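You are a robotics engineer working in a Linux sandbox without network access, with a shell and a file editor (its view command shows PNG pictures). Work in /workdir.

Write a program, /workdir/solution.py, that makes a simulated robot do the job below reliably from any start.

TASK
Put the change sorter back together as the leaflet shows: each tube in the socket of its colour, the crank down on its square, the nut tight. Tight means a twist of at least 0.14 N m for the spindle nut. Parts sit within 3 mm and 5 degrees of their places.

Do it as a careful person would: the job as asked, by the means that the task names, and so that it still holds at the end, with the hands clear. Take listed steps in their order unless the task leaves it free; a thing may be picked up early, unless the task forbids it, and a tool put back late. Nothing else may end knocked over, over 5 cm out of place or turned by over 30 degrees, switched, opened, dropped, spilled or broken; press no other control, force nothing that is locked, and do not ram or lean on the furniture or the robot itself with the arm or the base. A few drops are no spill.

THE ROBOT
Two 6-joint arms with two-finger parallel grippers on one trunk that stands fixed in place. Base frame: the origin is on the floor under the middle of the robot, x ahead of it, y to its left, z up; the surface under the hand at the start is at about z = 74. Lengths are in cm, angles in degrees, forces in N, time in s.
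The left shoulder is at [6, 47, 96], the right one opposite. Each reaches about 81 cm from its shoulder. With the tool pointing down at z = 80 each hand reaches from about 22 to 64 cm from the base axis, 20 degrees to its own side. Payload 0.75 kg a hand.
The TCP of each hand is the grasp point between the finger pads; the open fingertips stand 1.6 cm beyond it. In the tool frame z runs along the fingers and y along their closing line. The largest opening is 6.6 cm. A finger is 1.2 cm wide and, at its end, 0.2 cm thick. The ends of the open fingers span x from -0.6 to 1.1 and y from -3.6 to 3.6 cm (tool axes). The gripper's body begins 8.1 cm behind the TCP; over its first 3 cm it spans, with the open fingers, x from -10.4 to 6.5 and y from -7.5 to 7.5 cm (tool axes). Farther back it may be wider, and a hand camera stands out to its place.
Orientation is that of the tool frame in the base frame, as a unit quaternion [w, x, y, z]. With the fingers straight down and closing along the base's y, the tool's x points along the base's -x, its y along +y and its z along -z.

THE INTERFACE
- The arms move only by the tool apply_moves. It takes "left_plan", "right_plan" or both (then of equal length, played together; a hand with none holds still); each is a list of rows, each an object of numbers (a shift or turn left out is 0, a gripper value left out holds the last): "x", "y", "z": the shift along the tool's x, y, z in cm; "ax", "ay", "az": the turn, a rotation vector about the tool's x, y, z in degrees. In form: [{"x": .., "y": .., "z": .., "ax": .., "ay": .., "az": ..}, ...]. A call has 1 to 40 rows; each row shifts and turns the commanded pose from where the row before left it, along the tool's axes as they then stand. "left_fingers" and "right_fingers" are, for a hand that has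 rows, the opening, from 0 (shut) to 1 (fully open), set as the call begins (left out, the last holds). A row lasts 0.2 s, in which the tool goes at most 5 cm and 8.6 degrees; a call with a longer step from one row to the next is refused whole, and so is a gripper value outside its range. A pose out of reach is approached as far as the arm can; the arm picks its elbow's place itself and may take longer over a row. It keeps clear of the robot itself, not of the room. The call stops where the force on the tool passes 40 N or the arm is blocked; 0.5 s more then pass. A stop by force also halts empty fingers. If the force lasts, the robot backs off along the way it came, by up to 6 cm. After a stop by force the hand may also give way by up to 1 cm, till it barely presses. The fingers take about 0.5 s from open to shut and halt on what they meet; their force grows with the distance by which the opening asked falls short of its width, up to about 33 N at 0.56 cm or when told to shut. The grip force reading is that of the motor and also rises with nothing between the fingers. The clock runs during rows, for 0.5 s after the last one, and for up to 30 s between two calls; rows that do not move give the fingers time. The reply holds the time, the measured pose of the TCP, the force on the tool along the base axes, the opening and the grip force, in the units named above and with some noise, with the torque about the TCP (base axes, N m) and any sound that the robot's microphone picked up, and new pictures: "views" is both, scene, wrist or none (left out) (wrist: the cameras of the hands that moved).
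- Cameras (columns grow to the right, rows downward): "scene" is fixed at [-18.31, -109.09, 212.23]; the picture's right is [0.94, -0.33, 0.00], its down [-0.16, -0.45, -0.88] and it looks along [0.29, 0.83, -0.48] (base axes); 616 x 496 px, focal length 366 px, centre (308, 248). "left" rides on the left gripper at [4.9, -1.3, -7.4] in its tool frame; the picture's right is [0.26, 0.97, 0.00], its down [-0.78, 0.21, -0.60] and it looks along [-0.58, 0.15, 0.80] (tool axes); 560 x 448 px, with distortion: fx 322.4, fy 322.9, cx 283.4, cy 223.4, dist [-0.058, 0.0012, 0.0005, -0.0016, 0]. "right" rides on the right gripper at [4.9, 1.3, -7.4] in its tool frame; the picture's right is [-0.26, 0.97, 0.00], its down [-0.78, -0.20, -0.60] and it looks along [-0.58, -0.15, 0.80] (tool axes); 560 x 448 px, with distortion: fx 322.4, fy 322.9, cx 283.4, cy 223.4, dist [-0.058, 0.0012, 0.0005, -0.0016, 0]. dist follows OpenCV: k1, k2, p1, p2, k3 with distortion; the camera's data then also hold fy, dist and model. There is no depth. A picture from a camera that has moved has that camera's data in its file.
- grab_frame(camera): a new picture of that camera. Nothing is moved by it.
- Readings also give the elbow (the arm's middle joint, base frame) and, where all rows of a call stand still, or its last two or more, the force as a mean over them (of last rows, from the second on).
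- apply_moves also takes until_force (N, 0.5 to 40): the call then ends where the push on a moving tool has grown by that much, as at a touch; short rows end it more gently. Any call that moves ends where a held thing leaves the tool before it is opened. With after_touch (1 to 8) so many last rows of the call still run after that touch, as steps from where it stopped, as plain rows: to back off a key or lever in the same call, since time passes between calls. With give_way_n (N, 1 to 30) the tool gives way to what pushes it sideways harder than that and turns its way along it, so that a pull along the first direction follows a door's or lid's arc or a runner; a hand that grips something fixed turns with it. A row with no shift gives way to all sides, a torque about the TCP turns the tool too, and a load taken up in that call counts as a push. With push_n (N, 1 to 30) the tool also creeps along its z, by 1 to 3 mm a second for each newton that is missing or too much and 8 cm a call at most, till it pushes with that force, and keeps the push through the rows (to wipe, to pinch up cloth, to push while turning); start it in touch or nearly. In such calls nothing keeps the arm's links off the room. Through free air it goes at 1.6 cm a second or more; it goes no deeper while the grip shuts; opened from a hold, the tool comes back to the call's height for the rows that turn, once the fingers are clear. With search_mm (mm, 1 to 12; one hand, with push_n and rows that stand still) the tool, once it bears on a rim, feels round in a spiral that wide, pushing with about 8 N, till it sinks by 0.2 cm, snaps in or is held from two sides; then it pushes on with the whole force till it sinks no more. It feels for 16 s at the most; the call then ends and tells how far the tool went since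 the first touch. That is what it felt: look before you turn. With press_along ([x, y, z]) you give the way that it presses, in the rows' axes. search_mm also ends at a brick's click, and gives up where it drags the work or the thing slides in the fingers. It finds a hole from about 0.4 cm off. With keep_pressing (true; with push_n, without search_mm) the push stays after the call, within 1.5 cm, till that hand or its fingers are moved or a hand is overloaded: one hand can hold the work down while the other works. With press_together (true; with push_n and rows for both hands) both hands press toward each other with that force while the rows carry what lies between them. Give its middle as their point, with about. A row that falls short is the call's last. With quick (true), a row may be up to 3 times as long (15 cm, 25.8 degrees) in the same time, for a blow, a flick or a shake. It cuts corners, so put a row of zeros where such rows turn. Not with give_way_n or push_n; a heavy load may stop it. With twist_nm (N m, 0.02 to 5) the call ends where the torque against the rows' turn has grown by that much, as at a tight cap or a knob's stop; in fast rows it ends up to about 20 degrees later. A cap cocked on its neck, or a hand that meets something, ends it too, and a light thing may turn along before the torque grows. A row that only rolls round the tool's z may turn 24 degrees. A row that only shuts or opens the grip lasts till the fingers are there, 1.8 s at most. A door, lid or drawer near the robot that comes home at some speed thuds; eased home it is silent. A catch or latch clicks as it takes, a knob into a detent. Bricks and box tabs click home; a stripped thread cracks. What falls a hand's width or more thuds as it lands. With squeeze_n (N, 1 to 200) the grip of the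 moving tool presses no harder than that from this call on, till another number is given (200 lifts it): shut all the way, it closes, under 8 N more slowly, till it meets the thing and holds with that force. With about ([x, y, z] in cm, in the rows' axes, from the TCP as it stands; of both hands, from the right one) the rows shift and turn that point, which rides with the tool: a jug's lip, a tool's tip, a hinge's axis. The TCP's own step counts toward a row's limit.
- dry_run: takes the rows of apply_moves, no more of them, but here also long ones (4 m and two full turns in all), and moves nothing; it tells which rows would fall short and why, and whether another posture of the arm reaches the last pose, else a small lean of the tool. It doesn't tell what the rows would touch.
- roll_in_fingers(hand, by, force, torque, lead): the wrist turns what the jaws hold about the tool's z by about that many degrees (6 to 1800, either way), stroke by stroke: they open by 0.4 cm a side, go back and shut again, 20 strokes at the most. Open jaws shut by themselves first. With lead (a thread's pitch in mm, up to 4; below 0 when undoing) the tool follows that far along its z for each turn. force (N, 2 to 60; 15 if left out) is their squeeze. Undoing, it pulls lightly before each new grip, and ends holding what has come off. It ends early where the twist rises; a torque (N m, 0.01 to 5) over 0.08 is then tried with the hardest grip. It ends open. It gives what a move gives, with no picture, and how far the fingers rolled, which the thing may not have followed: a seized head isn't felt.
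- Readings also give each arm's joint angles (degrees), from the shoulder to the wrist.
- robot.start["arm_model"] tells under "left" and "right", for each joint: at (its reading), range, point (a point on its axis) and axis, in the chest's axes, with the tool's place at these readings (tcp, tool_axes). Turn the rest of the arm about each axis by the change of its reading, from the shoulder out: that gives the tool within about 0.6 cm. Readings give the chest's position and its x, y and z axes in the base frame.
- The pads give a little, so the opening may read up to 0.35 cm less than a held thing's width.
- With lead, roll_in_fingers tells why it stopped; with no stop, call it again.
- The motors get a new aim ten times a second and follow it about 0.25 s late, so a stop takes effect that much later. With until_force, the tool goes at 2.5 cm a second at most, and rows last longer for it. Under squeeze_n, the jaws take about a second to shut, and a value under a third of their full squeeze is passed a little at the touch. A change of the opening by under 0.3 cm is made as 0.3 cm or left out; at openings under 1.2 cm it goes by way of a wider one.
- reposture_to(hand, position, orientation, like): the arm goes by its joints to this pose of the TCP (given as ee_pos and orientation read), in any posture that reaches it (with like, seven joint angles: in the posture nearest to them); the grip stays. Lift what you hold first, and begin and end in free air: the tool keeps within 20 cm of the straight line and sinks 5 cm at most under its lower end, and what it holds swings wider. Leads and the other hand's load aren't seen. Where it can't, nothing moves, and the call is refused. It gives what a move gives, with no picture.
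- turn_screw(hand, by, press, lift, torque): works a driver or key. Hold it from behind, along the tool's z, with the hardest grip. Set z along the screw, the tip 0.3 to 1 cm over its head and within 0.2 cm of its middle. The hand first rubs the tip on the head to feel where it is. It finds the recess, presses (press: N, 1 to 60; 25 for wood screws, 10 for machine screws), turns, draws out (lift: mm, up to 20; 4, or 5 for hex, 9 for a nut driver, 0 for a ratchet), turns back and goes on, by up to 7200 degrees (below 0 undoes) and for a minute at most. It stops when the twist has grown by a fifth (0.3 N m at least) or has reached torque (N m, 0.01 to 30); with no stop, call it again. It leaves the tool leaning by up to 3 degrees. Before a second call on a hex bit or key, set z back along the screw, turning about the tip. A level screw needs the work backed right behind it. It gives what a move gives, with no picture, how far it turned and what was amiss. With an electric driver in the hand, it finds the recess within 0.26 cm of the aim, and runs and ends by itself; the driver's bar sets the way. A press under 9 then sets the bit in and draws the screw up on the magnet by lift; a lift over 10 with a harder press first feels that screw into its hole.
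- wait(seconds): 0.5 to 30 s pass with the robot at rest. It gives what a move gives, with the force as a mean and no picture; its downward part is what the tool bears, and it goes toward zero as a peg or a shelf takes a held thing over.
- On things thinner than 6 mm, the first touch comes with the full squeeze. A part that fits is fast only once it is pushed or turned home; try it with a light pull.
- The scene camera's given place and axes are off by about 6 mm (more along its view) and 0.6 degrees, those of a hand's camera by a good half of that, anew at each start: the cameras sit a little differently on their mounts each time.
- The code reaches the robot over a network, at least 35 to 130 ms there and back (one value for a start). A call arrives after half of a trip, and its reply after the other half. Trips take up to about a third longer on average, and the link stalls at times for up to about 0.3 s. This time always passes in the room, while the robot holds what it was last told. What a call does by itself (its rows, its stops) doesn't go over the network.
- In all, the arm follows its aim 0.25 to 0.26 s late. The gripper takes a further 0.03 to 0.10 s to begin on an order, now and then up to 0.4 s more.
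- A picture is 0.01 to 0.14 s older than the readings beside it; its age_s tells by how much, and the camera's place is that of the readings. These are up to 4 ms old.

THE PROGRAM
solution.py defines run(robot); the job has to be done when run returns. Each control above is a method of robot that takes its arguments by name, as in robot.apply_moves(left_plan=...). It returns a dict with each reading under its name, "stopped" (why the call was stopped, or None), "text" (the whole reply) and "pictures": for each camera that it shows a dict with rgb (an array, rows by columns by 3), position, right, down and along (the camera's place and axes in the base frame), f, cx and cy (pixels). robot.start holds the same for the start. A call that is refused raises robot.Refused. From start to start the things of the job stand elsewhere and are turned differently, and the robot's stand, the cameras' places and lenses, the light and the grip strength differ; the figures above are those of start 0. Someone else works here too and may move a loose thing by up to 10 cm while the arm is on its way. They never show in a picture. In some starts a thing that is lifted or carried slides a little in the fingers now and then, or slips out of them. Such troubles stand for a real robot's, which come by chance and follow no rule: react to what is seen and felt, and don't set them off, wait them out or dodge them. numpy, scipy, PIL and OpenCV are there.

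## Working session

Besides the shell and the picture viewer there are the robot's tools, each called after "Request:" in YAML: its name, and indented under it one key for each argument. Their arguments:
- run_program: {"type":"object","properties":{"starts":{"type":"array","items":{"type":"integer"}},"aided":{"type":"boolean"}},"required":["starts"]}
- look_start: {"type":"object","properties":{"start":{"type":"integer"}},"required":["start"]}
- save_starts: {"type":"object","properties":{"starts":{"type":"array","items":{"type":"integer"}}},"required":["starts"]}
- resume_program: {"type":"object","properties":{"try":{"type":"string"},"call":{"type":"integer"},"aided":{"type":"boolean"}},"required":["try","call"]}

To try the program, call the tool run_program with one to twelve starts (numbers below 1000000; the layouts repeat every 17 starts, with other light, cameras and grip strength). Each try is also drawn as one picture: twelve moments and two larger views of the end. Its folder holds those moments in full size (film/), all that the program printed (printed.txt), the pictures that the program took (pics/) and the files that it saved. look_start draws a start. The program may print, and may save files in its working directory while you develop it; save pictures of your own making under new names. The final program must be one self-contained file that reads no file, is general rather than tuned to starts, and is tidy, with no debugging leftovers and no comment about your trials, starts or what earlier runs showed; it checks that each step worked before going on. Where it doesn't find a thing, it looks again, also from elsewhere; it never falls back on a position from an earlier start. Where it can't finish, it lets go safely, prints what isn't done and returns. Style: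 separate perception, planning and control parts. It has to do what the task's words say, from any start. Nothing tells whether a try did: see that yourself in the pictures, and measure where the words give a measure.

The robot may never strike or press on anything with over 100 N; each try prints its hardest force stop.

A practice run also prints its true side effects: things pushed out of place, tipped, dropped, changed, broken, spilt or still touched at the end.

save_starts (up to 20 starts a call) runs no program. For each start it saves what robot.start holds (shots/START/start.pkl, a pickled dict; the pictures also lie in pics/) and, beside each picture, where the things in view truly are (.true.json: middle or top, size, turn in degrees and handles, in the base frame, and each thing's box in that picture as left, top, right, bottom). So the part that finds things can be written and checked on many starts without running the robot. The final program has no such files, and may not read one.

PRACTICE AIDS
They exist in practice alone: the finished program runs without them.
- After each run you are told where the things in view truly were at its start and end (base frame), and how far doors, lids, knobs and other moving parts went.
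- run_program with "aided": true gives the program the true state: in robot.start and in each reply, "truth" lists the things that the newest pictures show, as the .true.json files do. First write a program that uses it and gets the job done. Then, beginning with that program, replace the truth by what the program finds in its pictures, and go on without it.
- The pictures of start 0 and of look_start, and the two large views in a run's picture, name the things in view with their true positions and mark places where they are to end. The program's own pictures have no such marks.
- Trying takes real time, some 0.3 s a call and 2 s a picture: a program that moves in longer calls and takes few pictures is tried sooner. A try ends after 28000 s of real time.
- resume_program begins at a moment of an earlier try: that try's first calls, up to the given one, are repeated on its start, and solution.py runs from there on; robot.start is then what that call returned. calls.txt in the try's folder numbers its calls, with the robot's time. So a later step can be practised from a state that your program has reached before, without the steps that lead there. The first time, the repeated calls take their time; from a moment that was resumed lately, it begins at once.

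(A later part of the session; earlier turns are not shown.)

```bash
cd /workdir; cat -n src/e_planning.py
```

```text
     1	
     2	# =============================================================================
     3	# Planning
     4	# =============================================================================
     5	
     6	APPROACH = 7.0      # how far behind a grasp the hand stops to look
     7	LIFT = 4.0          # how far a part is lifted from where it stood
     8	HOVER = 1.2         # how far above its first touch a part is held to be looked at
     9	OPEN_ROOM = 2.2     # how far from everything a hand stays while it travels
    10	STROKE_WORTH = 800  # the cost of a stroke, times its span
    11	
    12	# The spans of distance, and of angle from the vertical, from which to look.
    13	ViewStyle = namedtuple('ViewStyle', 'distances slants may_stay')
    14	SURVEY_VIEW = ViewStyle((38, 46), (0, 30), False)
    15	CLOSE_VIEW = ViewStyle((22, 36), (5, 35), False)
    16	SEARCH_VIEW = ViewStyle((28, 40), (20, 45), False)
    17	SIDE_VIEW = ViewStyle((20, 42), (35, 75), True)
    18	
    19	# offset: how the part's frame is turned, by its symmetry, for the grasp; tip: how far the part is tipped into it;
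    20	# passing: a pose in the air, and the transfer by which the other hand takes the part on from there.
    21	Transfer = namedtuple('Transfer', 'cost hand grasp offset tip seat passing',
    22	                      defaults=[None, None, np.eye(4), 0, None, None])
    23	NO_TRANSFER = Transfer(np.inf)
    24	# tools: the poses of the tool along the way; places: those into which it should bring the base.
    25	Push = namedtuple('Push', 'cost hand tools places')
    26	
    27	
    28	class Obstacles:
    29	    """The table, and the bodies and balls that a hand has to keep clear of.
    30	
    31	    table is the level of its top, and front the least x to which it is known to reach.
    32	    """
    33	
    34	    def __init__(self, table, bodies, balls=None, front=-np.inf):
    35	        self.table, self.bodies, self.balls, self.front = table, bodies, balls, front
    36	
    37	    def clearance(self, centres, radii):
    38	        """Least gap, up to 3 cm, that each set of balls leaves to the obstacles."""
    39	        points = centres.reshape(-1, 3)
    40	        radii = np.broadcast_to(radii, centres.shape[:-1]).ravel()
    41	        gaps = np.minimum(points[:, 2] - self.table + 0.4 - radii, 3.0)
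    42	        for shape, pose in self.bodies:
    43	            local = transform(inverse(pose), points)
    44	            near = np.flatnonzero(((local > shape.low - 3 - radii[:, None])
    45	                                   & (local < shape.high + 3 + radii[:, None])).all(1))
    46	            gaps[near] = np.minimum(gaps[near], shape.distance(local[near]) - radii[near])
    47	        if self.balls is not None:
    48	            for centre, radius in zip(*self.balls):
    49	                gaps = np.minimum(gaps, np.linalg.norm(points - centre, axis=1) - radii - radius - 3.0)
    50	        return gaps.reshape(centres.shape[:-1]).min(-1)
    51	
    52	    def hides(self, points, eye):
    53	        """Which of the points something hides from the eye."""
    54	        rays = unit(eye - points)
    55	        hidden = np.zeros(len(points), bool)
    56	        for shape, pose in self.bodies:
    57	            local = transform(inverse(pose), np.vstack([points + 0.5 * rays, eye]))
    58	            hidden |= shape.hides(local[:-1], local[-1])
    59	        if self.balls is not None:
    60	            offsets = self.balls[0][:, None] - points
    61	            along = np.clip((offsets * rays).sum(2), 0, np.linalg.norm(eye - points, axis=1))
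    62	            misses = np.linalg.norm(offsets - along[..., None] * rays, axis=2)
    63	            hidden |= (misses < self.balls[1][:, None] + 0.4).any(0)
    64	        return hidden
    65	
    66	    def arm_clearance(self, linkage, joints, carried):
    67	        return self.clearance(*linkage.balls(joints, carried))
    68	
    69	
    70	def equivalents(pose, period):
    71	    """The pose turned about its z by each multiple of the period."""
    72	    return pose @ turn('z', np.arange(0, 360, period))
    73	
    74	
    75	def station_costs(linkage, grasps, poses, rise, obstacles=None, letting_go=False, leeway=0.0):
    76	    """Cost of each grasp (rows) on a part at each pose (columns), with the way to and from it.
    77	
    78	    It is high near the ends of the arm's reach and near obstacles, and infinite beyond the leeway.
    79	    """
    80	    tools = poses[None] @ np.array([grasp.pose for grasp in grasps])[:, None]
    81	    joints = linkage.solve(np.array([tools, tools @ shift(z=-2.5), tools @ shift(z=-APPROACH), shift(z=rise) @ tools]))
    82	    margin = np.minimum(joint_margin(joints) + 10 * leeway, 2 * (spare_reach(joints) + leeway))
    83	    costs = np.where(margin > 0.3, 12 / (np.maximum(margin, 0) + 1) + (joints[..., 3] / 90) ** 2, np.inf).max(0)
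    84	    if obstacles is not None:
    85	        openings = np.array([release_opening(grasp.width) if letting_go else grasp.opening for grasp in grasps])
    86	        for opening in np.unique(openings):
    87	            chosen = np.isfinite(costs) & (openings == opening)[:, None]
    88	            room = obstacles.arm_clearance(linkage, joints[:, chosen], hand_balls(opening)).min(0)
    89	            costs[chosen] += np.where(room + leeway > 0.02, 4 * np.maximum(1 - room / 0.8, 0) ** 2, np.inf)
    90	    return costs
    91	
    92	
    93	def release_opening(width):
    94	    return max(width + 0.6, 1.3)
    95	
    96	
    97	def rise_over(seat):
    98	    """How far above its place a part is held to be looked at."""
    99	    return max([ledge.height for ledge in seat.ledges], default=0) + HOVER
   100	
   101	
   102	def seat_costs(linkage, grasps, host, seat, obstacles=None, leeway=0.0):
   103	    """Cost of each grasp (rows) at each of a seat's equal places (columns).
   104	
   105	    Also the span of the clockwise stroke that is best made from there, which is none without a thread.
   106	    """
   107	    lowest = seat.slide - seat.thread
   108	    targets = equivalents(host @ seat.pose @ shift(z=lowest), seat.turns) @ seat.stance
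   109	    costs = station_costs(linkage, grasps, targets, rise_over(seat) - lowest, obstacles, True, leeway)
   110	    if not seat.thread:
   111	        return costs + seat.awkwardness, np.zeros_like(costs)
   112	    spans = np.arange(0, 181, seat.turns)
   113	    worst = np.maximum.accumulate([np.roll(costs, span // seat.turns, 1) for span in spans])[spans >= 40]
   114	    totals = STROKE_WORTH / spans[spans >= 40, None, None] + 2 * worst
   115	    return totals.min(0), spans[spans >= 40][totals.argmin(0)]
   116	
   117	
   118	def looking_ahead(linkages, host, seat, next_part, next_seat):
   119	    """The seat, with the cost of each of its equal places for the part that goes onto this one."""
   120	    costs = np.array([min(seat_costs(linkage, next_part.grasps, place, next_seat)[0].min() for linkage in linkages)
   121	                      for place in equivalents(host @ seat.pose, seat.turns)]).clip(0, 20)
   122	    return seat._replace(awkwardness=costs - costs.min())
   123	
   124	
   125	def cheapest(transfers):
   126	    return min([NO_TRANSFER, *transfers], key=lambda transfer: transfer.cost)
   127	
   128	
   129	def tipping(grasp, tips):
   130	    """How a part turns between the pads of a grasp as it is tipped by this angle, or by each of these."""
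   131	    level = (inverse(grasp.hinge) @ grasp.pose @ shift(z=0.6))[2, 3]
   132	    return grasp.hinge @ about((0, 0, level), turn('x', tips)) @ inverse(grasp.hinge)
   133	
   134	
   135	def plan_picks(linkage, part, pose, obstacles, tips=(0,)):
   136	    """The ways, best first, in which a hand can pick a part up, tipping it by one of the tips."""
   137	    offsets, picks = equivalents(np.eye(4), part.symmetry), []
   138	    tipped = [grasp._replace(pose=turned @ grasp.pose) for grasp in part.grasps for turned in tipping(grasp, tips)]
   139	    costs = station_costs(linkage, tipped, pose @ offsets, LIFT, obstacles).reshape(-1, len(tips), len(offsets))
   140	    for grasp, table in zip(part.grasps, costs + np.abs(tips)[:, None] / 2):
   141	        i, j = np.unravel_index(table.argmin(), table.shape)
   142	        if np.isfinite(table[i, j]):
   143	            picks.append(Transfer(table[i, j] / 2 + grasp.cost, linkage.hand, grasp, offsets[j], tips[i]))
   144	    return sorted(picks, key=lambda pick: pick.cost)
   145	
   146	
   147	def plan_transfer(linkages, part, pose, host, seat, obstacles, tips=(0,)):
   148	    """The best hand and grasp to take a part from its pose to a seat."""
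   149	    transfers = []
   150	    for linkage in linkages:
   151	        picks = plan_picks(linkage, part, pose, obstacles, tips)
   152	        if picks:
   153	            costs = seat_costs(linkage, [pick.grasp for pick in picks], host, seat, obstacles)[0].min(1)
   154	            transfers += [pick._replace(cost=pick.cost + cost, seat=seat) for pick, cost in zip(picks, costs)]
   155	    return cheapest(transfers)
   156	
   157	
   158	def hand_gaps(first, second):
   159	    """The gap that two hands leave between them, for each first (rows) and each second grasp (columns)."""
   160	    balls = hand_balls(3.0, coarse=True)
   161	    these, those = (transform(np.array([grasp.pose for grasp in grasps]), balls[:, :3]) for grasps in (first, second))
   162	    return np.array([(np.linalg.norm(those[:, :, None] - centres, axis=3) - balls[:, 3:] - balls[:, 3]).min((1, 2))
   163	                     for centres in these])
   164	
   165	
   166	def plan_passing(linkages, part, pose, host, seat, obstacles, tips=(0,)):
   167	    """A transfer in which one hand picks a part up and passes it to the other."""
   168	    meetings = np.concatenate([equivalents(shift(x, y, obstacles.table + 17 + abs(tilt) / 18), ROUND) @ turn('y', tilt)
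   169	                               for x, y, tilt in product((24, 30), (-8, 0, 8), (0, 90, -90))])
   170	    transfers = []
   171	    for giver, taker in permutations(linkages):
   172	        picks = plan_picks(giver, part, pose, obstacles, tips)
   173	        ends = seat_costs(taker, part.grasps, host, seat, obstacles)[0].min(1) + [grasp.cost for grasp in part.grasps]
   174	        gives, takes = [pick.grasp for pick in picks], [grasp for grasp, end in zip(part.grasps, ends) if end < np.inf]
   175	        if not (gives and takes):
   176	            continue
   177	        giving = station_costs(giver, gives, meetings, 0) + [[pick.cost] for pick in picks] + lean_of(meetings) / 15
   178	        taking = station_costs(taker, takes, meetings, LIFT) + ends[ends < np.inf, None]
   179	        pairs = np.argwhere(hand_gaps(gives, takes) > 3.0)
   180	        totals = giving[pairs[:, 0]] + taking[pairs[:, 1]]
   181	        for pair, k in zip(*np.unravel_index(np.argsort(totals, None)[:600], totals.shape)):
   182	            i, j = pairs[pair]
   183	            held = giver.solve(meetings[k] @ gives[i].pose)
   184	            beside = Obstacles(obstacles.table, obstacles.bodies, giver.balls(held, hand_balls(0, coarse=True)))
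   185	            coming = taker.solve(meetings[k] @ takes[j].pose @ shift(z=-APPROACH))
   186	            if (beside.arm_clearance(taker, coming, hand_balls(takes[j].opening)) > OPEN_ROOM + 0.4
   187	                    and obstacles.clearance(transform(meetings[k], part.shape.samples), 0) > OPEN_ROOM + 0.6):
   188	                second = Transfer(0, taker.hand, takes[j], seat=seat)
   189	                transfers.append(picks[i]._replace(cost=totals[pair, k], seat=seat, passing=(meetings[k], second)))
   190	                break
   191	    return cheapest(transfers)
   192	
   193	
   194	def free_spots(part, obstacles, random):
   195	    """Poses on the table, in its frame and in no order, where a part can stand with room all round."""
   196	    spots = np.array([(x, y, 0) for x in np.arange(max(obstacles.front + 3, 27), 58, 2) for y in range(-42, 43, 2)])
   197	    extent = np.linalg.norm(part.shape.samples[:, :2], axis=1).max()
   198	    room = Obstacles(0, obstacles.bodies).clearance((spots + [0, 0, obstacles.table + 1])[:, None], extent)
   199	    return shift(*random.permutation(spots[room > np.interp(extent, [3, 7], [2.9, 1.2])]).T)
   200	
   201	
   202	def plan_relay(linkages, part, pose, host, seat, obstacles, random):
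   203	    """A transfer to a spot on the table from which a second one reaches the seat."""
   204	    table, spots = shift(z=obstacles.table), free_spots(part, obstacles, random)
   205	    between_arms = sorted(spots[35:], key=lambda spot: spot[0, 3] + 1.2 * abs(spot[1, 3]))[:70:2]
   206	    spots = equivalents(np.reshape([*spots[:35], *between_arms], (-1, 1, 4, 4)), ROUND)
   207	    legs = np.full((2, spots.shape[0] * spots.shape[1]), np.inf)
   208	    for linkage in linkages:
   209	        ends = (station_costs(linkage, part.grasps, equivalents(pose, part.symmetry), LIFT, obstacles),
   210	                seat_costs(linkage, part.grasps, host, seat, obstacles)[0])
   211	        for leg, end in zip(legs, ends):
   212	            costs = end.min(1) + [grasp.cost for grasp in part.grasps]
   213	            chosen = [i for i in np.argsort(costs)[:40] if np.isfinite(costs[i])]
   214	            if chosen:
   215	                middle = station_costs(linkage, [part.grasps[i] for i in chosen], table @ np.concatenate(spots), LIFT)
   216	                np.minimum(leg, (middle + costs[chosen, None]).min(0), out=leg)
   217	    totals = legs.reshape(2, len(spots), -1, part.symmetry // ROUND).min(2).sum(0)
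   218	    best = NO_TRANSFER
   219	    for i in np.argsort(totals.min(1))[:12]:
   220	        spot = spots[i, totals[i].argmin()]
   221	        first = plan_transfer(linkages, part, pose, table, Seat('table', spot, part.symmetry), obstacles)
   222	        cost = max(first.cost, plan_transfer(linkages, part, table @ spot, host, seat, obstacles).cost)
   223	        if cost < best.cost:
   224	            best = first._replace(cost=cost)
   225	    return best
   226	
   227	
   228	def table_seats(part, tilts, obstacles, random, count):
   229	    """Seats at so many free spots of the table, turned every way, for a part at each of the tilts."""
   230	    spots = np.concatenate(equivalents(free_spots(part, obstacles, random)[:count, None], 30))
   231	    return [Seat('table', spot, 360, stance=stance) for stance, spot in product(part.shape.resting(tilts), spots)]
   232	
   233	
   234	def plan_set_down(linkage, grasp, seats, obstacles):
   235	    """The best of these seats on the table for a part that is held by this grasp."""
   236	    if not seats:
   237	        return NO_TRANSFER
   238	    places = shift(z=obstacles.table) @ np.array([seat.pose @ seat.stance for seat in seats])
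   239	    costs = station_costs(linkage, [grasp], places, LIFT, obstacles, True)[0] + lean_of(places) / 15
   240	    return Transfer(costs.min(), linkage.hand, grasp, seat=seats[costs.argmin()])
   241	
   242	
   243	def plan_righting(linkages, part, pose, obstacles, random):
   244	    """A transfer that sets a fallen part on its foot or, failing that, lays it so that the next one can."""
   245	    def laying(pose, seats):
   246	        transfers = []
   247	        for linkage in linkages:
   248	            for pick in plan_picks(linkage, part, pose, obstacles)[:24]:
   249	                end = plan_set_down(linkage, pick.grasp, seats, obstacles)
   250	                transfers.append(pick._replace(cost=pick.cost + end.cost, seat=end.seat))
   251	        return cheapest(transfers)
   252	
   253	    footings = table_seats(part, part.righting.tilts, obstacles, random, 8)
   254	    best = laying(pose, footings)
   255	    sides = table_seats(part, part.righting.sides, obstacles, random, 20) if best.cost > 15 else []
   256	    for _ in range(8 if sides else 0):
   257	        turning = laying(pose, [sides[i] for i in random.permutation(len(sides))[:12]])
   258	        if turning.hand:
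   259	            then = laying(shift(z=obstacles.table) @ turning.seat.pose @ turning.seat.stance, footings)
   260	            best = cheapest([best, turning._replace(cost=turning.cost + then.cost)])
   261	    return best
   262	
   263	
   264	def plan_push(linkages, pose, sense, obstacles):
   265	    """The best push with shut fingers, near a corner of the base, that turns it this way; or None."""
   266	    shape, lever, pivot = PARTS['base'].shape, 7.0 * sense, -17.0 * sense
   267	    headings, pushes = equivalents(np.eye(4), ROUND), []
   268	    for side, half in ((0, 9.5), (90, 9.0), (180, 9.5), (270, 9.0)):
   269	        faces = pose @ turn('z', side) @ about((0, pivot, 0), turn('z', sense * np.arange(-3, 18.1, 1.5)))
   270	        places = faces @ turn('z', -side)
   271	        spots = shift(*transform(faces, np.array([[half + 0.7, lever, 0]]))[:, 0].T)
   272	        room = Obstacles(0, obstacles.bodies).clearance(transform(places[2:], shape.samples), 0).min()
   273	        drift = 3 * max(1.5 - room, 0) ** 2 + 0.7 * places[-1, 0, 3] + 0.4 * abs(places[-1, 1, 3])
   274	        for linkage in linkages:
   275	            costs = drift + np.array([[grasp.cost] for grasp in FINGERTIP_PUSHES])
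   276	            for step in (0, 6, len(places) - 1):
   277	                around = Obstacles(obstacles.table, [*obstacles.bodies, (shape, places[step + 2 if step == 0 else step - (-0)])])
   278	                costs = costs + station_costs(linkage, FINGERTIP_PUSHES, spots[step] @ headings, LIFT, around) / 3
   279	            i, j = np.unravel_index(costs.argmin(), costs.shape)
   280	            if np.isfinite(costs[i, j]):
   281	                pushes.append(Push(costs[i, j], linkage.hand, spots @ headings[j] @ FINGERTIP_PUSHES[i].pose, places))
   282	    return min(pushes, key=lambda push: push.cost, default=None)
   283	
   284	
   285	def plan_route(linkage, start, goal, carried, obstacles):
   286	    """Way points in joint angles that lead clear of the obstacles to the goal, or None."""
   287	    def room(first, second):
   288	        return obstacles.arm_clearance(linkage, linkage.line(first, second, 1.5, 5.0), carried).min()
   289	
   290	    def gateways(joints):
   291	        """Postures in the open that are easily reached from this one."""
   292	        tool, here = linkage.tool(joints), obstacles.arm_clearance(linkage, joints, carried)
   293	        inward = unit(SHOULDER[linkage.hand][:2] - tool[:2, 3])
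   294	        options = linkage.solve(np.array([shift(*(back * inward), up) @ tool @ shift(z=-draw)
   295	                                          for up, back, draw in product((0, 3, 7, 12, 18, 26), (0, 7, 16), (0, 6))]))
   296	        options[0] = joints
   297	        options = options[joint_margin(options) > min(joint_margin(joints) - 0.1, 1)]
   298	        options = options[obstacles.arm_clearance(linkage, options, carried) > OPEN_ROOM + 0.2]
   299	        return [option for option in options if room(joints, option) > min(here - 0.35, 1.5)]
   300	
   301	    def effort(route):
   302	        """How far the joints go, and how far the tool gets above the table and towards its edge."""
   303	        stops = np.array([start, *route, goal])
   304	        x, _, z = linkage.tool(np.linspace(stops[:-1], stops[1:], 4))[..., :3, 3].T
   305	        return (np.linalg.norm(np.diff(stops, axis=0)[:, :5], axis=1).sum()
   306	                + 2 * z.mean() + 15 * np.maximum(obstacles.front + 7 - x, 0).mean())
   307	
   308	    routes = sorted(map(list, product(gateways(start), gateways(goal))), key=effort)
   309	    routes = routes[:20] + routes[20::5] + [[out, resting_joints(linkage), into] for out, into in routes[::11]]
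   310	    for route in routes:
   311	        if all(room(first, second) > OPEN_ROOM for first, second in zip(route, route[1:])):
   312	            return route + [goal]
   313	    return None
   314	
   315	
   316	def resting_joints(linkage):
   317	    return linkage.solve(shift(24, 48 * SIDE[linkage.hand], 108) @ DOWN)
   318	
   319	
   320	def plan_view(linkage, joints, lens, points, weights, style, obstacles, random, across=None):
   321	    """Joint angles, best first, at which the hand's camera sees the most of the points.
   322	
   323	    With across, the place of another camera, views that cross its line of sight are preferred.
   324	    """
   325	    count, middle = 5000, np.average(points, 0, weights)
   326	    aims = points[random.choice(len(points), count, p=weights / weights.sum())]
   327	    aims += random.uniform(0, 1, (count, 1)) * (middle - aims)
   328	    cameras = (shift(*aims.T) @ turn('z', random.uniform(0, 360, count))
   329	               @ turn('y', 180 - random.uniform(*style.slants, count))
   330	               @ turn('z', random.uniform(0, 360, count))
   331	               @ shift(z=-random.uniform(*style.distances, count))
   332	               @ turn('x', random.uniform(-18, 4, count)))
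   333	    mount = CAMERA_MOUNT[linkage.hand]
   334	    angles = linkage.solve(cameras @ inverse(mount))
   335	    usable = (joint_margin(angles) > 8) & (cameras[:, 0, 3] > 22) & (np.abs(cameras[:, 1, 3]) < 58)
   336	    usable[usable] = obstacles.arm_clearance(linkage, angles[usable], hand_balls(FULL_OPENING)) > 2.9
   337	    angles = angles[usable]
   338	    if style.may_stay and obstacles.arm_clearance(linkage, joints, hand_balls(FULL_OPENING)) > 2.0:
   339	        angles = np.vstack([angles, joints])
   340	    cameras = linkage.tool(angles) @ mount
   341	
   342	    sights = cameras[:, None, :3, 3] - points
   343	    ranges = np.linalg.norm(sights, axis=2)
   344	    slants = np.degrees(np.arccos(sights[..., 2] / ranges))
   345	    fingers = lens.cover([(inverse(mount), FULL_OPENING)], 12)
   346	    worth = (weights * lens.sees(transform(inverse(cameras), points), fingers, 15)
   347	             * np.minimum(style.distances[0] / ranges, 1) * (slants < style.slants[1] + 18))
   348	    travel = np.abs(angles - joints).max(1, initial=0)
   349	    ease = np.where(travel > 0, 1 - travel / 500, 1.2)
   350	    if across is not None:
   351	        crossing = np.cross(unit(cameras[:, :3, 3] - middle), unit(across - middle))
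   352	        ease *= 0.3 + np.linalg.norm(crossing, axis=1)
   353	    scores = {i: ease[i] * (worth[i] * ~obstacles.hides(points, cameras[i, :3, 3])).sum()
   354	              for i in np.argsort(-worth.sum(1) * ease)[:60]}
   355	    return [angles[i] for i in sorted(scores, key=scores.get, reverse=True)[:6]]
```

```bash
cd /workdir; cat -n src/j_assembly.py; cat -n src/g_workbench.py
```

```text
     1	
     2	
     3	# =============================================================================
     4	# Control: the steps of the job
     5	# =============================================================================
     6	
     7	class Assembly:
     8	    """Takes each part to its seat, in the leaflet's order."""
     9	
    10	    ATTEMPTS = 14
    11	    SHIELD_TIPS = np.arange(-48, 49, 6)
    12	
    13	    def __init__(self, bench):
    14	        self.bench, self.world = bench, bench.world
    15	
    16	    def prepare(self):
    17	        for arm in self.bench.arms.values():
    18	            arm.take_over()
    19	        self.bench.look(*HANDS)
    20	        self.bench.survey(least_views=6)
    21	        self.bench.front = min(self.bench.points_on(name, 200)[:, 0].min() for name in PARTS)
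    22	
    23	    def is_seated(self, name, seat):
    24	        """Whether a part is, as last seen, down on a seat all round."""
    25	        if not (self.world.knows(name) and self.world.knows(seat.host)) or self.world.holders[name] in HANDS:
    26	            return False
    27	        part, offset = PARTS[name], inverse(seat.pose) @ self.world.pose(name, seat.host)
    28	        offset = shift(z=np.clip(-offset[2, 3], 0, seat.thread)) @ offset
    29	        level = part.key[1][2]
    30	        points = [(0, 0, level), *product(*zip(part.shape.low[:2], part.shape.high[:2]), [level])]
    31	        moves = transform(offset, np.array(points)) - points
    32	        return (np.abs(moves[:, 2]).max() < 0.4 and np.linalg.norm(moves[0]) < 0.5
    33	                and abs(wrap(yaw_of(offset), seat.turns)) < 10)
    34	
    35	    def plan(self, name):
    36	        """The transfer that takes a part to its seat, or nearer to it."""
    37	        bench, world, seat = self.bench, self.world, SEATS[name]
    38	        part, pose, obstacles = PARTS[name], world.pose(name), bench.obstacles(without=[name])
    39	        linkages, fallen = world.linkages.values(), lean_of(pose) > FALLEN
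    40	        any_way = part._replace(grasps=[*part.grasps, *part.righting.grasps])
    41	        if name == 'disc':
    42	            seat = looking_ahead(linkages, world.pose(seat.host), seat, PARTS['crank'], SEATS['crank'])
    43	        task = pose, world.pose(seat.host), seat, obstacles
    44	        if name == 'shield':
    45	            task = linkages, any_way if fallen else part, *task, self.SHIELD_TIPS
    46	            direct = plan_transfer(*task)
    47	            if direct.cost < 25:
    48	                return direct
    49	            best = cheapest([direct, plan_passing(*task)])
    50	            if best.hand is None and fallen:
    51	                return plan_transfer(*task[:3], world.pose('stand'), STAND_SEAT, *task[5:])
    52	            return best
    53	        direct = plan_transfer(linkages, part, *task)
    54	        if direct.cost < 9 and not fallen:
    55	            return direct
    56	        detour = NO_TRANSFER if fallen else plan_relay(linkages, part, *task, bench.random)
    57	        if detour.hand is None and (fallen or direct.hand is None):
    58	            detour = plan_righting(linkages, any_way, pose, obstacles, bench.random)
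    59	        return detour if detour.cost + 3 * (not fallen) < direct.cost else direct
    60	
    61	    def pick(self, name, transfer):
    62	        """Takes hold of a part and lifts it clear."""
    63	        bench, world, hand, grasp = self.bench, self.world, transfer.hand, transfer.grasp
    64	        arm, linkage, holder = bench.arms[hand], world.linkages[hand], world.holders[name]
    65	        note('pick', name, hand, transfer.cost, 'lean %.0f tip %.0f' % (180 - lean_of(grasp.pose), transfer.tip), transfer.seat.host)
    66	
    67	        def taken():
    68	            return world.pose(name) @ transfer.offset @ tipping(grasp, transfer.tip)
    69	
    70	        def tool(back):
    71	            return taken() @ grasp.pose @ shift(z=-back)
    72	
    73	        postures = linkage.solve(np.array([tool(APPROACH), tool(0)]))
    74	        if holder not in HANDS:
    75	            bench.make_way(hand, postures)
    76	        if not bench.travel(hand, postures[0], grasp.opening, holder not in HANDS):
    77	            raise Trouble(f'no way to the {name}')
    78	        if name not in bench.look(hand):
    79	            bench.vision.misses[name] += 1
    80	            raise Trouble(f'the {name} is not where it was')
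    81	        if np.isinf(station_costs(linkage, [grasp], taken()[None], LIFT, bench.obstacles(without=[name]), leeway=0.2)):
    82	            raise Trouble(f'the {name} has been moved')
    83	        bench.glide(hand, tool(3.5))
    84	        bench.look(hand)
    85	        if bench.vision.misses[name]:
    86	            raise Trouble(f'the {name} is not where it was')
    87	        bench.settle(hand, tool(1.0), 0.15, tries=2)
    88	        bench.glide(hand, tool(0), 0.4, learn=False)
    89	        miss = pose_twist(inverse(world.pose(hand)) @ tool(0)) * [1, 0, 1, 0, 1, 0]
    90	        if transfer.tip:
    91	            if lean_of(world.pose(name)) > FALLEN:
    92	                arm.shut(10)
    93	            x, y, z = ((world.pose(name) @ transfer.offset - taken()) @ grasp.hinge)[:3, 3]
    94	            bench.glide(hand, shift(x, y, max(z, 0)) @ tool(0), 0.5, learn=False)
    95	        arm.shut()
    96	        note('grip', name, arm.opening, grasp.width, miss)
    97	        if not max(grasp.width - 0.6, 0.08) < arm.opening < grasp.width + 0.35:
    98	            bench.vision.misses[name] += 1
    99	            raise Trouble(f'the fingers missed the {name}')
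   100	        world.put(name, hand, twist_pose(miss) @ inverse(grasp.pose), 0)
   101	        pivot = adjoint(shift(*grasp.pose[:3, 3]))
   102	        world.loosen(name, world.play(name, 0.15, 0.04) + pivot @ covariance(0, (0, 0, PARTS[name].swivel)) @ pivot.T)
   103	        if holder in HANDS:
   104	            bench.arms[holder].set_fingers(grasp.opening)
   105	            bench.back_off(holder)
   106	        else:
   107	            way = world.pose(name) @ grasp.hinge if transfer.tip else np.eye(4)
   108	            bench.glide(hand, shift(*LIFT * way[:3, 2]) @ world.pose(hand), 1.0)
   109	        bench.look(hand)
   110	
   111	    def pass_on(self, name, meeting, transfer):
   112	        """Holds a part out at this pose, where the other hand takes it."""
   113	        giver = self.world.holders[name]
   114	        if not self.bench.travel(giver, self.world.linkages[giver].solve(meeting @ self.world.pose(giver, name))):
   115	            raise Trouble(f'no way to pass the {name} on')
   116	        self.bench.look(giver)
   117	        self.pick(name, transfer)
   118	
   119	    def deliver(self, name, seat):
   120	        """Takes a held part to a seat; if its grasp is no good for that, back to the table."""
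   121	        delivery = Delivery(self.bench, name, seat)
   122	        if np.isinf(delivery.cost):
   123	            delivery = Delivery(self.bench, name, self.parking(name))
   124	        delivery.approach()
   125	        checkpoint('hover ' + name)
   126	        try:
   127	            delivery.insert()
   128	        except Trouble as trouble:
   129	            note('trouble in seat', trouble)
   130	            if self.grips(delivery.hand, name):
   131	                delivery.rise_to(rise_over(delivery.seat))
   132	                raise
   133	        delivery.release()
   134	        self.confirm(delivery)
   135	
   136	    def confirm(self, delivery):
   137	        """Looks, if need be from several sides, whether a part has gone into its place."""
   138	        bench, name = self.bench, delivery.name
   139	        seen = name in bench.look(*delivery.cameras)
   140	        for hand in (delivery.hand, OTHER_HAND[delivery.hand], delivery.hand):
   141	            note('released', name, seen, pose_twist(delivery.offset()), self.is_seated(name, delivery.seat))
   142	            if seen and (delivery.seat.host == 'table' or self.is_seated(name, delivery.seat)):
   143	                return
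   144	            delivery.expect(0.5)
   145	            seen = bench.inspect(hand, name)
   146	        if not seen:
   147	            bench.vision.lose(name)
   148	
   149	    def parking(self, name):
   150	        """A seat where a held part can be left."""
   151	        if name == 'shield':
   152	            return STAND_SEAT
   153	        part, obstacles = PARTS[name], self.bench.obstacles(without=[name])
   154	        seats = table_seats(part, (*part.righting.tilts, *part.righting.sides), obstacles, self.bench.random, 20)
   155	        linkage = self.world.linkages[self.world.holders[name]]
   156	        parked = plan_set_down(linkage, grasp_on(self.world, name), seats, obstacles)
   157	        if np.isinf(parked.cost):
   158	            raise Trouble(f'no room to set the {name} down')
   159	        return parked.seat
   160	
   161	    def grips(self, hand, name):
   162	        thinnest = min(grasp.width for grasp in (*PARTS[name].grasps, *PARTS[name].righting.grasps))
   163	        return self.bench.arms[hand].opening > max(thinnest - 0.6, 0.08)
   164	
   165	    def recover(self):
   166	        """Brings the hands, and what is known of them, back to a safe state."""
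   167	        bench, world = self.bench, self.world
   168	        for hand, arm in bench.arms.items():
   169	            arm.hold()
   170	            for name in bench.held(hand):
   171	                if not self.grips(hand, name):
   172	                    bench.vision.lose(name)
   173	            room = bench.obstacles().arm_clearance(world.linkages[hand], arm.joints, bench.carried(hand))
   174	            if room < 1.5 and not bench.held(hand):
   175	                arm.set_fingers(min(arm.opening + 1.0, FULL_OPENING))
   176	                bench.back_off(hand)
   177	
   178	    def fit(self, name):
   179	        """Works on a part, from wherever it is found to be, until it is seen in its seat."""
   180	        bench, world, seat = self.bench, self.world, SEATS[name]
   181	        for _ in range(self.ATTEMPTS):
   182	            try:
   183	                bench.survey()
   184	                if self.is_seated(name, SEATS[name]):
   185	                    world.hand_over(name, SEATS[name].host, 0)
   186	                    if SEATS[name].thread:
   187	                        Tightening(bench).run()
   188	                    bench.vision.fitted[name] = world.pose(name, 'base')
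   189	                    return
   190	                if world.holders[name] not in HANDS:
   191	                    transfer = self.plan(name)
   192	                    if transfer.hand is None:
   193	                        raise Defeat(f'no grasp for the {name}')
   194	                    seat = transfer.seat
   195	                    self.pick(name, transfer)
   196	                    if transfer.passing:
   197	                        self.pass_on(name, *transfer.passing)
   198	                self.deliver(name, seat)
   199	            except Trouble as trouble:
   200	                print(f'While fitting the {name}: {trouble}.')
   201	                note('trouble', trouble)
   202	                self.recover()
   203	        raise Defeat(f'the {name} could not be fitted')
   204	
   205	    def centre_crank(self):
   206	        """Puts the crank square on the disc again if it has been turned since it was fitted."""
   207	        turned = yaw_of(inverse(self.bench.vision.fitted['crank']) @ self.world.pose('crank', 'base'))
   208	        note('crank turned', turned)
   209	        for _ in range(3 if abs(turned) > 2 else 0):
   210	            try:
   211	                self.bench.survey()
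   212	                return Centring(self.bench).run()
   213	            except Trouble as trouble:
   214	                print(f'While centring the crank: {trouble}.')
   215	                self.recover()
   216	
   217	    def withdraw(self):
   218	        """Sets down what the hands still hold, and takes them clear of the work."""
   219	        self.bench.wary = False
   220	        for _ in range(3):
   221	            try:
   222	                self.recover()
   223	                for hand in HANDS:
   224	                    for name in self.bench.held(hand):
   225	                        self.deliver(name, self.parking(name))
   226	                if all([self.bench.rest(hand) for hand in HANDS]):
   227	                    return
   228	            except Trouble as trouble:
   229	                print(f'While clearing the hands: {trouble}.')
   230	
   231	    def run(self):
   232	        """Does the job as far as it can; returns the parts that are not fitted."""
   233	        pending = list(SEATS)
   234	        try:
   235	            self.prepare()
   236	            checkpoint('surveyed')
   237	            for name in SEATS:
   238	                self.fit(name)
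   239	                pending.remove(name)
   240	                checkpoint('done ' + name)
   241	            self.centre_crank()
   242	            for hand in HANDS:
   243	                self.bench.inspect(hand, 'base')
   244	        except (Trouble, Defeat) as reason:
   245	            print(f'Stopped: {reason}.')
   246	        self.withdraw()
   247	        return [name for name, seat in SEATS.items()
   248	                if name in pending or self.bench.vision.misses[name] > 2 or not self.is_seated(name, seat)]
   249	
   250	
   251	def run(robot):
   252	    undone = Assembly(Workbench(robot)).run()
   253	    print('Not done: ' + ', '.join(undone) + '.' if undone else 'The change sorter is together and its nut is tight.')
     1	
     2	
     3	# =============================================================================
     4	# Control: both arms, with their cameras, among the parts
     5	# =============================================================================
     6	
     7	class Workbench:
     8	    """Looks, and moves either hand clear of everything that is known to be on the table."""
     9	
    10	    LEAFLET = Shape(9, Box((70, 100), (-60, 18), (0, 27), GLASS))
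    11	    CALIBRATION_LOOKS, SURVEY_VIEWS = 8, 36
    12	
    13	    def __init__(self, robot):
    14	        self.robot = robot
    15	        self.world = World(robot.start)
    16	        self.vision = Vision(self.world, robot.start)
    17	        self.arms = {hand: Arm(robot, hand, self.world.read) for hand in HANDS}
    18	        self.random = np.random.default_rng(1)
    19	        self.looks, self.pictures = 0, []
    20	        self.front = -np.inf    # the least x to which the table is known to reach
    21	        self.wary = True        # whether to keep above wherever a missing part might stand
    22	
    23	    def held(self, hand):
    24	        return [name for name in self.world.parts() if self.world.holders[name] == hand]
    25	
    26	    def missing(self):
    27	        return [name for name in PARTS if not self.world.knows(name)]
    28	
    29	    def obstacles(self, hand=None, without=(), ahead=()):
    30	        """What may be in the way of a hand, with the postures ahead of the other; with no hand, the things alone."""
    31	        world, table = self.world, self.world.pose('table')
    32	        bodies = [(PARTS[name].shape, world.pose(name)) for name in world.parts()
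    33	                  if name not in without and world.holders[name] != hand]
    34	        bodies += [(self.LEAFLET, table), (PLINTH, np.eye(4))]
    35	        if self.missing() and self.wary:
    36	            height = max(PARTS[name].shape.high[2] for name in self.missing()) + 0.5
    37	            bodies.append((Shape(9, Box((17, 95), (-70, 70), (0, height), GLASS)), table))
    38	            bodies += [(Shape(9, Box(*zip(PARTS[name].shape.low, PARTS[name].shape.high), GLASS)), pose)
    39	                       for name, pose in self.vision.last_poses.items() if name in self.missing()]
    40	        balls = None
    41	        if hand:
    42	            other = OTHER_HAND[hand]
    43	            postures = np.vstack([world.joints[other], *ahead])
    44	            centres, radii = world.linkages[other].balls(postures, hand_balls(world.openings[other], coarse=True))
    45	            balls = np.concatenate(centres), np.tile(radii, len(postures))
    46	        return Obstacles(table[2, 3], bodies, balls, self.front)
    47	
    48	    def carried(self, hand, opening=None):
    49	        """Balls, in the tool's axes, that cover a hand and what it holds."""
    50	        balls = [hand_balls(max(opening or 0, self.world.openings[hand]))]
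    51	        for name in self.held(hand):
    52	            points = transform(self.world.pose(name, hand), PARTS[name].shape.samples)
    53	            balls.append(np.c_[points, np.full(len(points), 0.2)])
    54	        return np.vstack(balls)
    55	
    56	    def look(self, *hands):
    57	        """Takes and reads pictures; returns the names of the parts that were seen."""
    58	        reply = self.robot.apply_moves(views='wrist', **{hand + '_plan': [{}] for hand in hands})
    59	        for arm in self.arms.values():
    60	            arm.note(reply)
    61	        for name in self.held('left') + self.held('right'):
    62	            self.world.loosen(name, self.world.play(name, 0.04))
    63	        self.pictures = [self.vision.develop(hand, reply['pictures'][hand]) for hand in hands]
    64	        self.looks += 1
    65	        if self.looks <= self.CALIBRATION_LOOKS:
    66	            for picture in self.pictures:
    67	                self.vision.calibrate(picture)
    68	        return self.vision.update(self.pictures)
    69	
    70	    def make_way(self, hand, postures):
    71	        """Sends the other arm to rest if it is near any of these postures."""
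    72	        if self.crowded(hand, postures):
    73	            self.rest(OTHER_HAND[hand])
    74	
    75	    def crowded(self, hand, joints):
    76	        other_arm = Obstacles(0, [], self.obstacles(hand).balls)
    77	        return other_arm.arm_clearance(self.world.linkages[hand], joints, self.carried(hand)).min() < 1.0
    78	
    79	    def travel(self, hand, goal, opening=None, yield_way=True):
    80	        """Takes an arm round the obstacles to these joint angles; tells if there was a way."""
    81	        arm, linkage = self.arms[hand], self.world.linkages[hand]
    82	        route = None
    83	        if not self.crowded(hand, goal):
    84	            route = plan_route(linkage, arm.joints, goal, self.carried(hand, opening), self.obstacles(hand))
    85	        if route is None:
    86	            return yield_way and self.rest(OTHER_HAND[hand]) and self.travel(hand, goal, opening, False)
    87	        path = []
    88	        for leg, (first, second) in enumerate(zip([arm.joints, *route], route)):
    89	            if np.abs(second - first).max() > 0.01:
    90	                line = linkage.line(first, second, 2.2 if leg in (0, len(route) - 1) else 4.2, 7.4)
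    91	                path += [(first + line[0]) / 2, *line[:-1], (np.vstack([first, line])[-2] + second) / 2, second]
    92	        fingers = {} if opening is None or self.held(hand) else {hand + '_fingers': opening / FULL_OPENING}
    93	        arm.follow(path or [goal], **fingers)
    94	        return True
    95	
    96	    def rest(self, hand):
    97	        return self.travel(hand, resting_joints(self.world.linkages[hand]), yield_way=False)
    98	
    99	    def line_to(self, hand, pose, step):
   100	        """Joint angles that take a tool straight to a pose."""
   101	        start = self.world.pose(hand)
   102	        twist = pose_twist(inverse(start) @ pose)
   103	        count = int(np.max(np.divide(gap(start, pose), [step, 3 * step]))) + 1
   104	        return self.reach(hand, np.array([start @ twist_pose(twist * (i + 1) / count) for i in range(count)]))
   105	
   106	    def reach(self, hand, tools, tolerance=0.4):
   107	        """Joint angles that bring a tool this near to each of the poses."""
   108	        linkage = self.world.linkages[hand]
   109	        path = np.clip(linkage.solve(tools, JOINT_LOW[2]), JOINT_LOW - 4, JOINT_HIGH + 1)
   110	        if np.linalg.norm((linkage.tool(path) - tools)[..., :3, 3], axis=-1).max() > tolerance:
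   111	            raise Trouble(f'the {hand} hand cannot reach far enough')
   112	        return path
   113	
   114	    def back_off(self, hand):
   115	        """Draws a hand back along its fingers, or as nearly so as it can."""
   116	        tools = self.world.pose(hand) @ shift(z=-np.arange(1, APPROACH + 0.1))
   117	        self.arms[hand].follow(self.reach(hand, tools, np.inf))
   118	
   119	    def glide(self, hand, pose, step=1.5, **options):
   120	        self.arms[hand].follow(self.line_to(hand, pose, step), **options)
   121	
   122	    def settle(self, hand, pose, tolerance, point=(0, 0, 0), tries=3):
   123	        """Glides to a pose, and corrects until a point of the tool is near enough its place."""
   124	        for _ in range(tries):
   125	            self.glide(hand, pose)
   126	            if gap(pose @ shift(*point), self.world.pose(hand) @ shift(*point))[0] < tolerance:
   127	                break
   128	
   129	    def view(self, hand, points, weights, style, across=None, opening=FULL_OPENING, ahead=()):
   130	        """Brings a hand's camera to where it sees the points; tells if it got there."""
   131	        here = self.arms[hand].joints
   132	        views = plan_view(self.world.linkages[hand], here, self.vision.lenses[hand],
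   133	                          points, weights, style, self.obstacles(hand, ahead=ahead), self.random, across)
   134	        return any(np.allclose(joints, here) or self.travel(hand, joints, opening, False) for joints in views)
   135	
   136	    def points_on(self, name, count):
   137	        points = transform(self.world.pose(name), PARTS[name].shape.samples)
   138	        return points[::len(points) // count + 1]
   139	
   140	    def inspect(self, hand, name, style=CLOSE_VIEW):
   141	        """Looks closely at a part; tells if it was seen."""
   142	        points = self.points_on(name, 80)
   143	        return self.view(hand, points, np.ones(len(points)), style) and name in self.look(hand)
   144	
   145	    def coverage(self, picture, spots):
   146	        """How well, from 0 to 1, a picture would show a part that stood on each of the spots."""
   147	        camera = self.world.pose(picture.hand + ' camera')
   148	        local = transform(inverse(camera), np.array([spots, spots + [0, 0, 5]]))
   149	        ranges = np.linalg.norm(local[0], axis=1)
   150	        return (picture.lens.sees(local, picture.cover, 25).all(0) * np.minimum(45 / ranges, 1) ** 2
   151	                * (camera[2, 3] - spots[:, 2] > 0.66 * ranges) * ~self.obstacles().hides(spots, camera[:3, 3]))
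   152	
   153	    def lose_missed(self):
   154	        """Gives up the places of parts that are no longer seen there; of a holder before what it holds."""
   155	        world, vision = self.world, self.vision
   156	        for name in world.parts():
   157	            if (world.knows(name) and vision.misses[name] >= 2 and name not in vision.fitted
   158	                    and world.holders[name] not in HANDS):
   159	                vision.lose(name)
   160	
   161	    def survey(self, least_views=0):
   162	        """Looks over the table from changing places until every part on it is accounted for."""
   163	        spots = TABLE_SPOTS + [0, 0, TABLE_LEVEL + 1.5]
   164	        spots = spots[self.LEAFLET.distance(TABLE_SPOTS) > 0]
   165	        coverage = np.zeros(len(spots))
   166	        for count in range(self.SURVEY_VIEWS):
   167	            self.lose_missed()
   168	            if count >= least_views and not self.missing():
   169	                return
   170	            points, weights, style, across = spots, 0.3 ** coverage, SURVEY_VIEW, None
   171	            for name, pose in self.vision.last_poses.items():
   172	                if name in self.missing():
   173	                    weights = np.where(np.linalg.norm(spots[:, :2] - pose[:2, 3], axis=1) < 14,
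   174	                                       13 * 0.3 ** coverage, weights)
   175	            for search in list(self.vision.searches.values())[:count % 9 < 6 and self.world.knows('base')]:
   176	                points = transform(self.world.pose('table'), search.likely_places(200))
   177	                weights, style = np.ones(len(points)), SEARCH_VIEW
   178	                across = self.world.pose(self.pictures[0].hand + ' camera')[:3, 3]
   179	            shares = {hand: weights * np.interp(points[:, 1] * SIDE[hand], [-16, 0], [1e-6, 1]) for hand in HANDS}
   180	            if count % 3 == 0:
   181	                hand = max(HANDS, key=lambda hand: shares[hand].sum() / (5 if self.held(hand) else 1))
   182	                self.rest(OTHER_HAND[hand])
   183	            self.view(hand, points, shares[hand], style, across, FULL_OPENING - 1.2 * (count % 2))
   184	            self.look(hand)
   185	            coverage += self.coverage(self.pictures[0], spots)
   186	            if points is spots:
   187	                coverage += 0.15 * shares[hand] / shares[hand].max()
   188	        raise Defeat('not found: ' + ', '.join(self.missing()))
```

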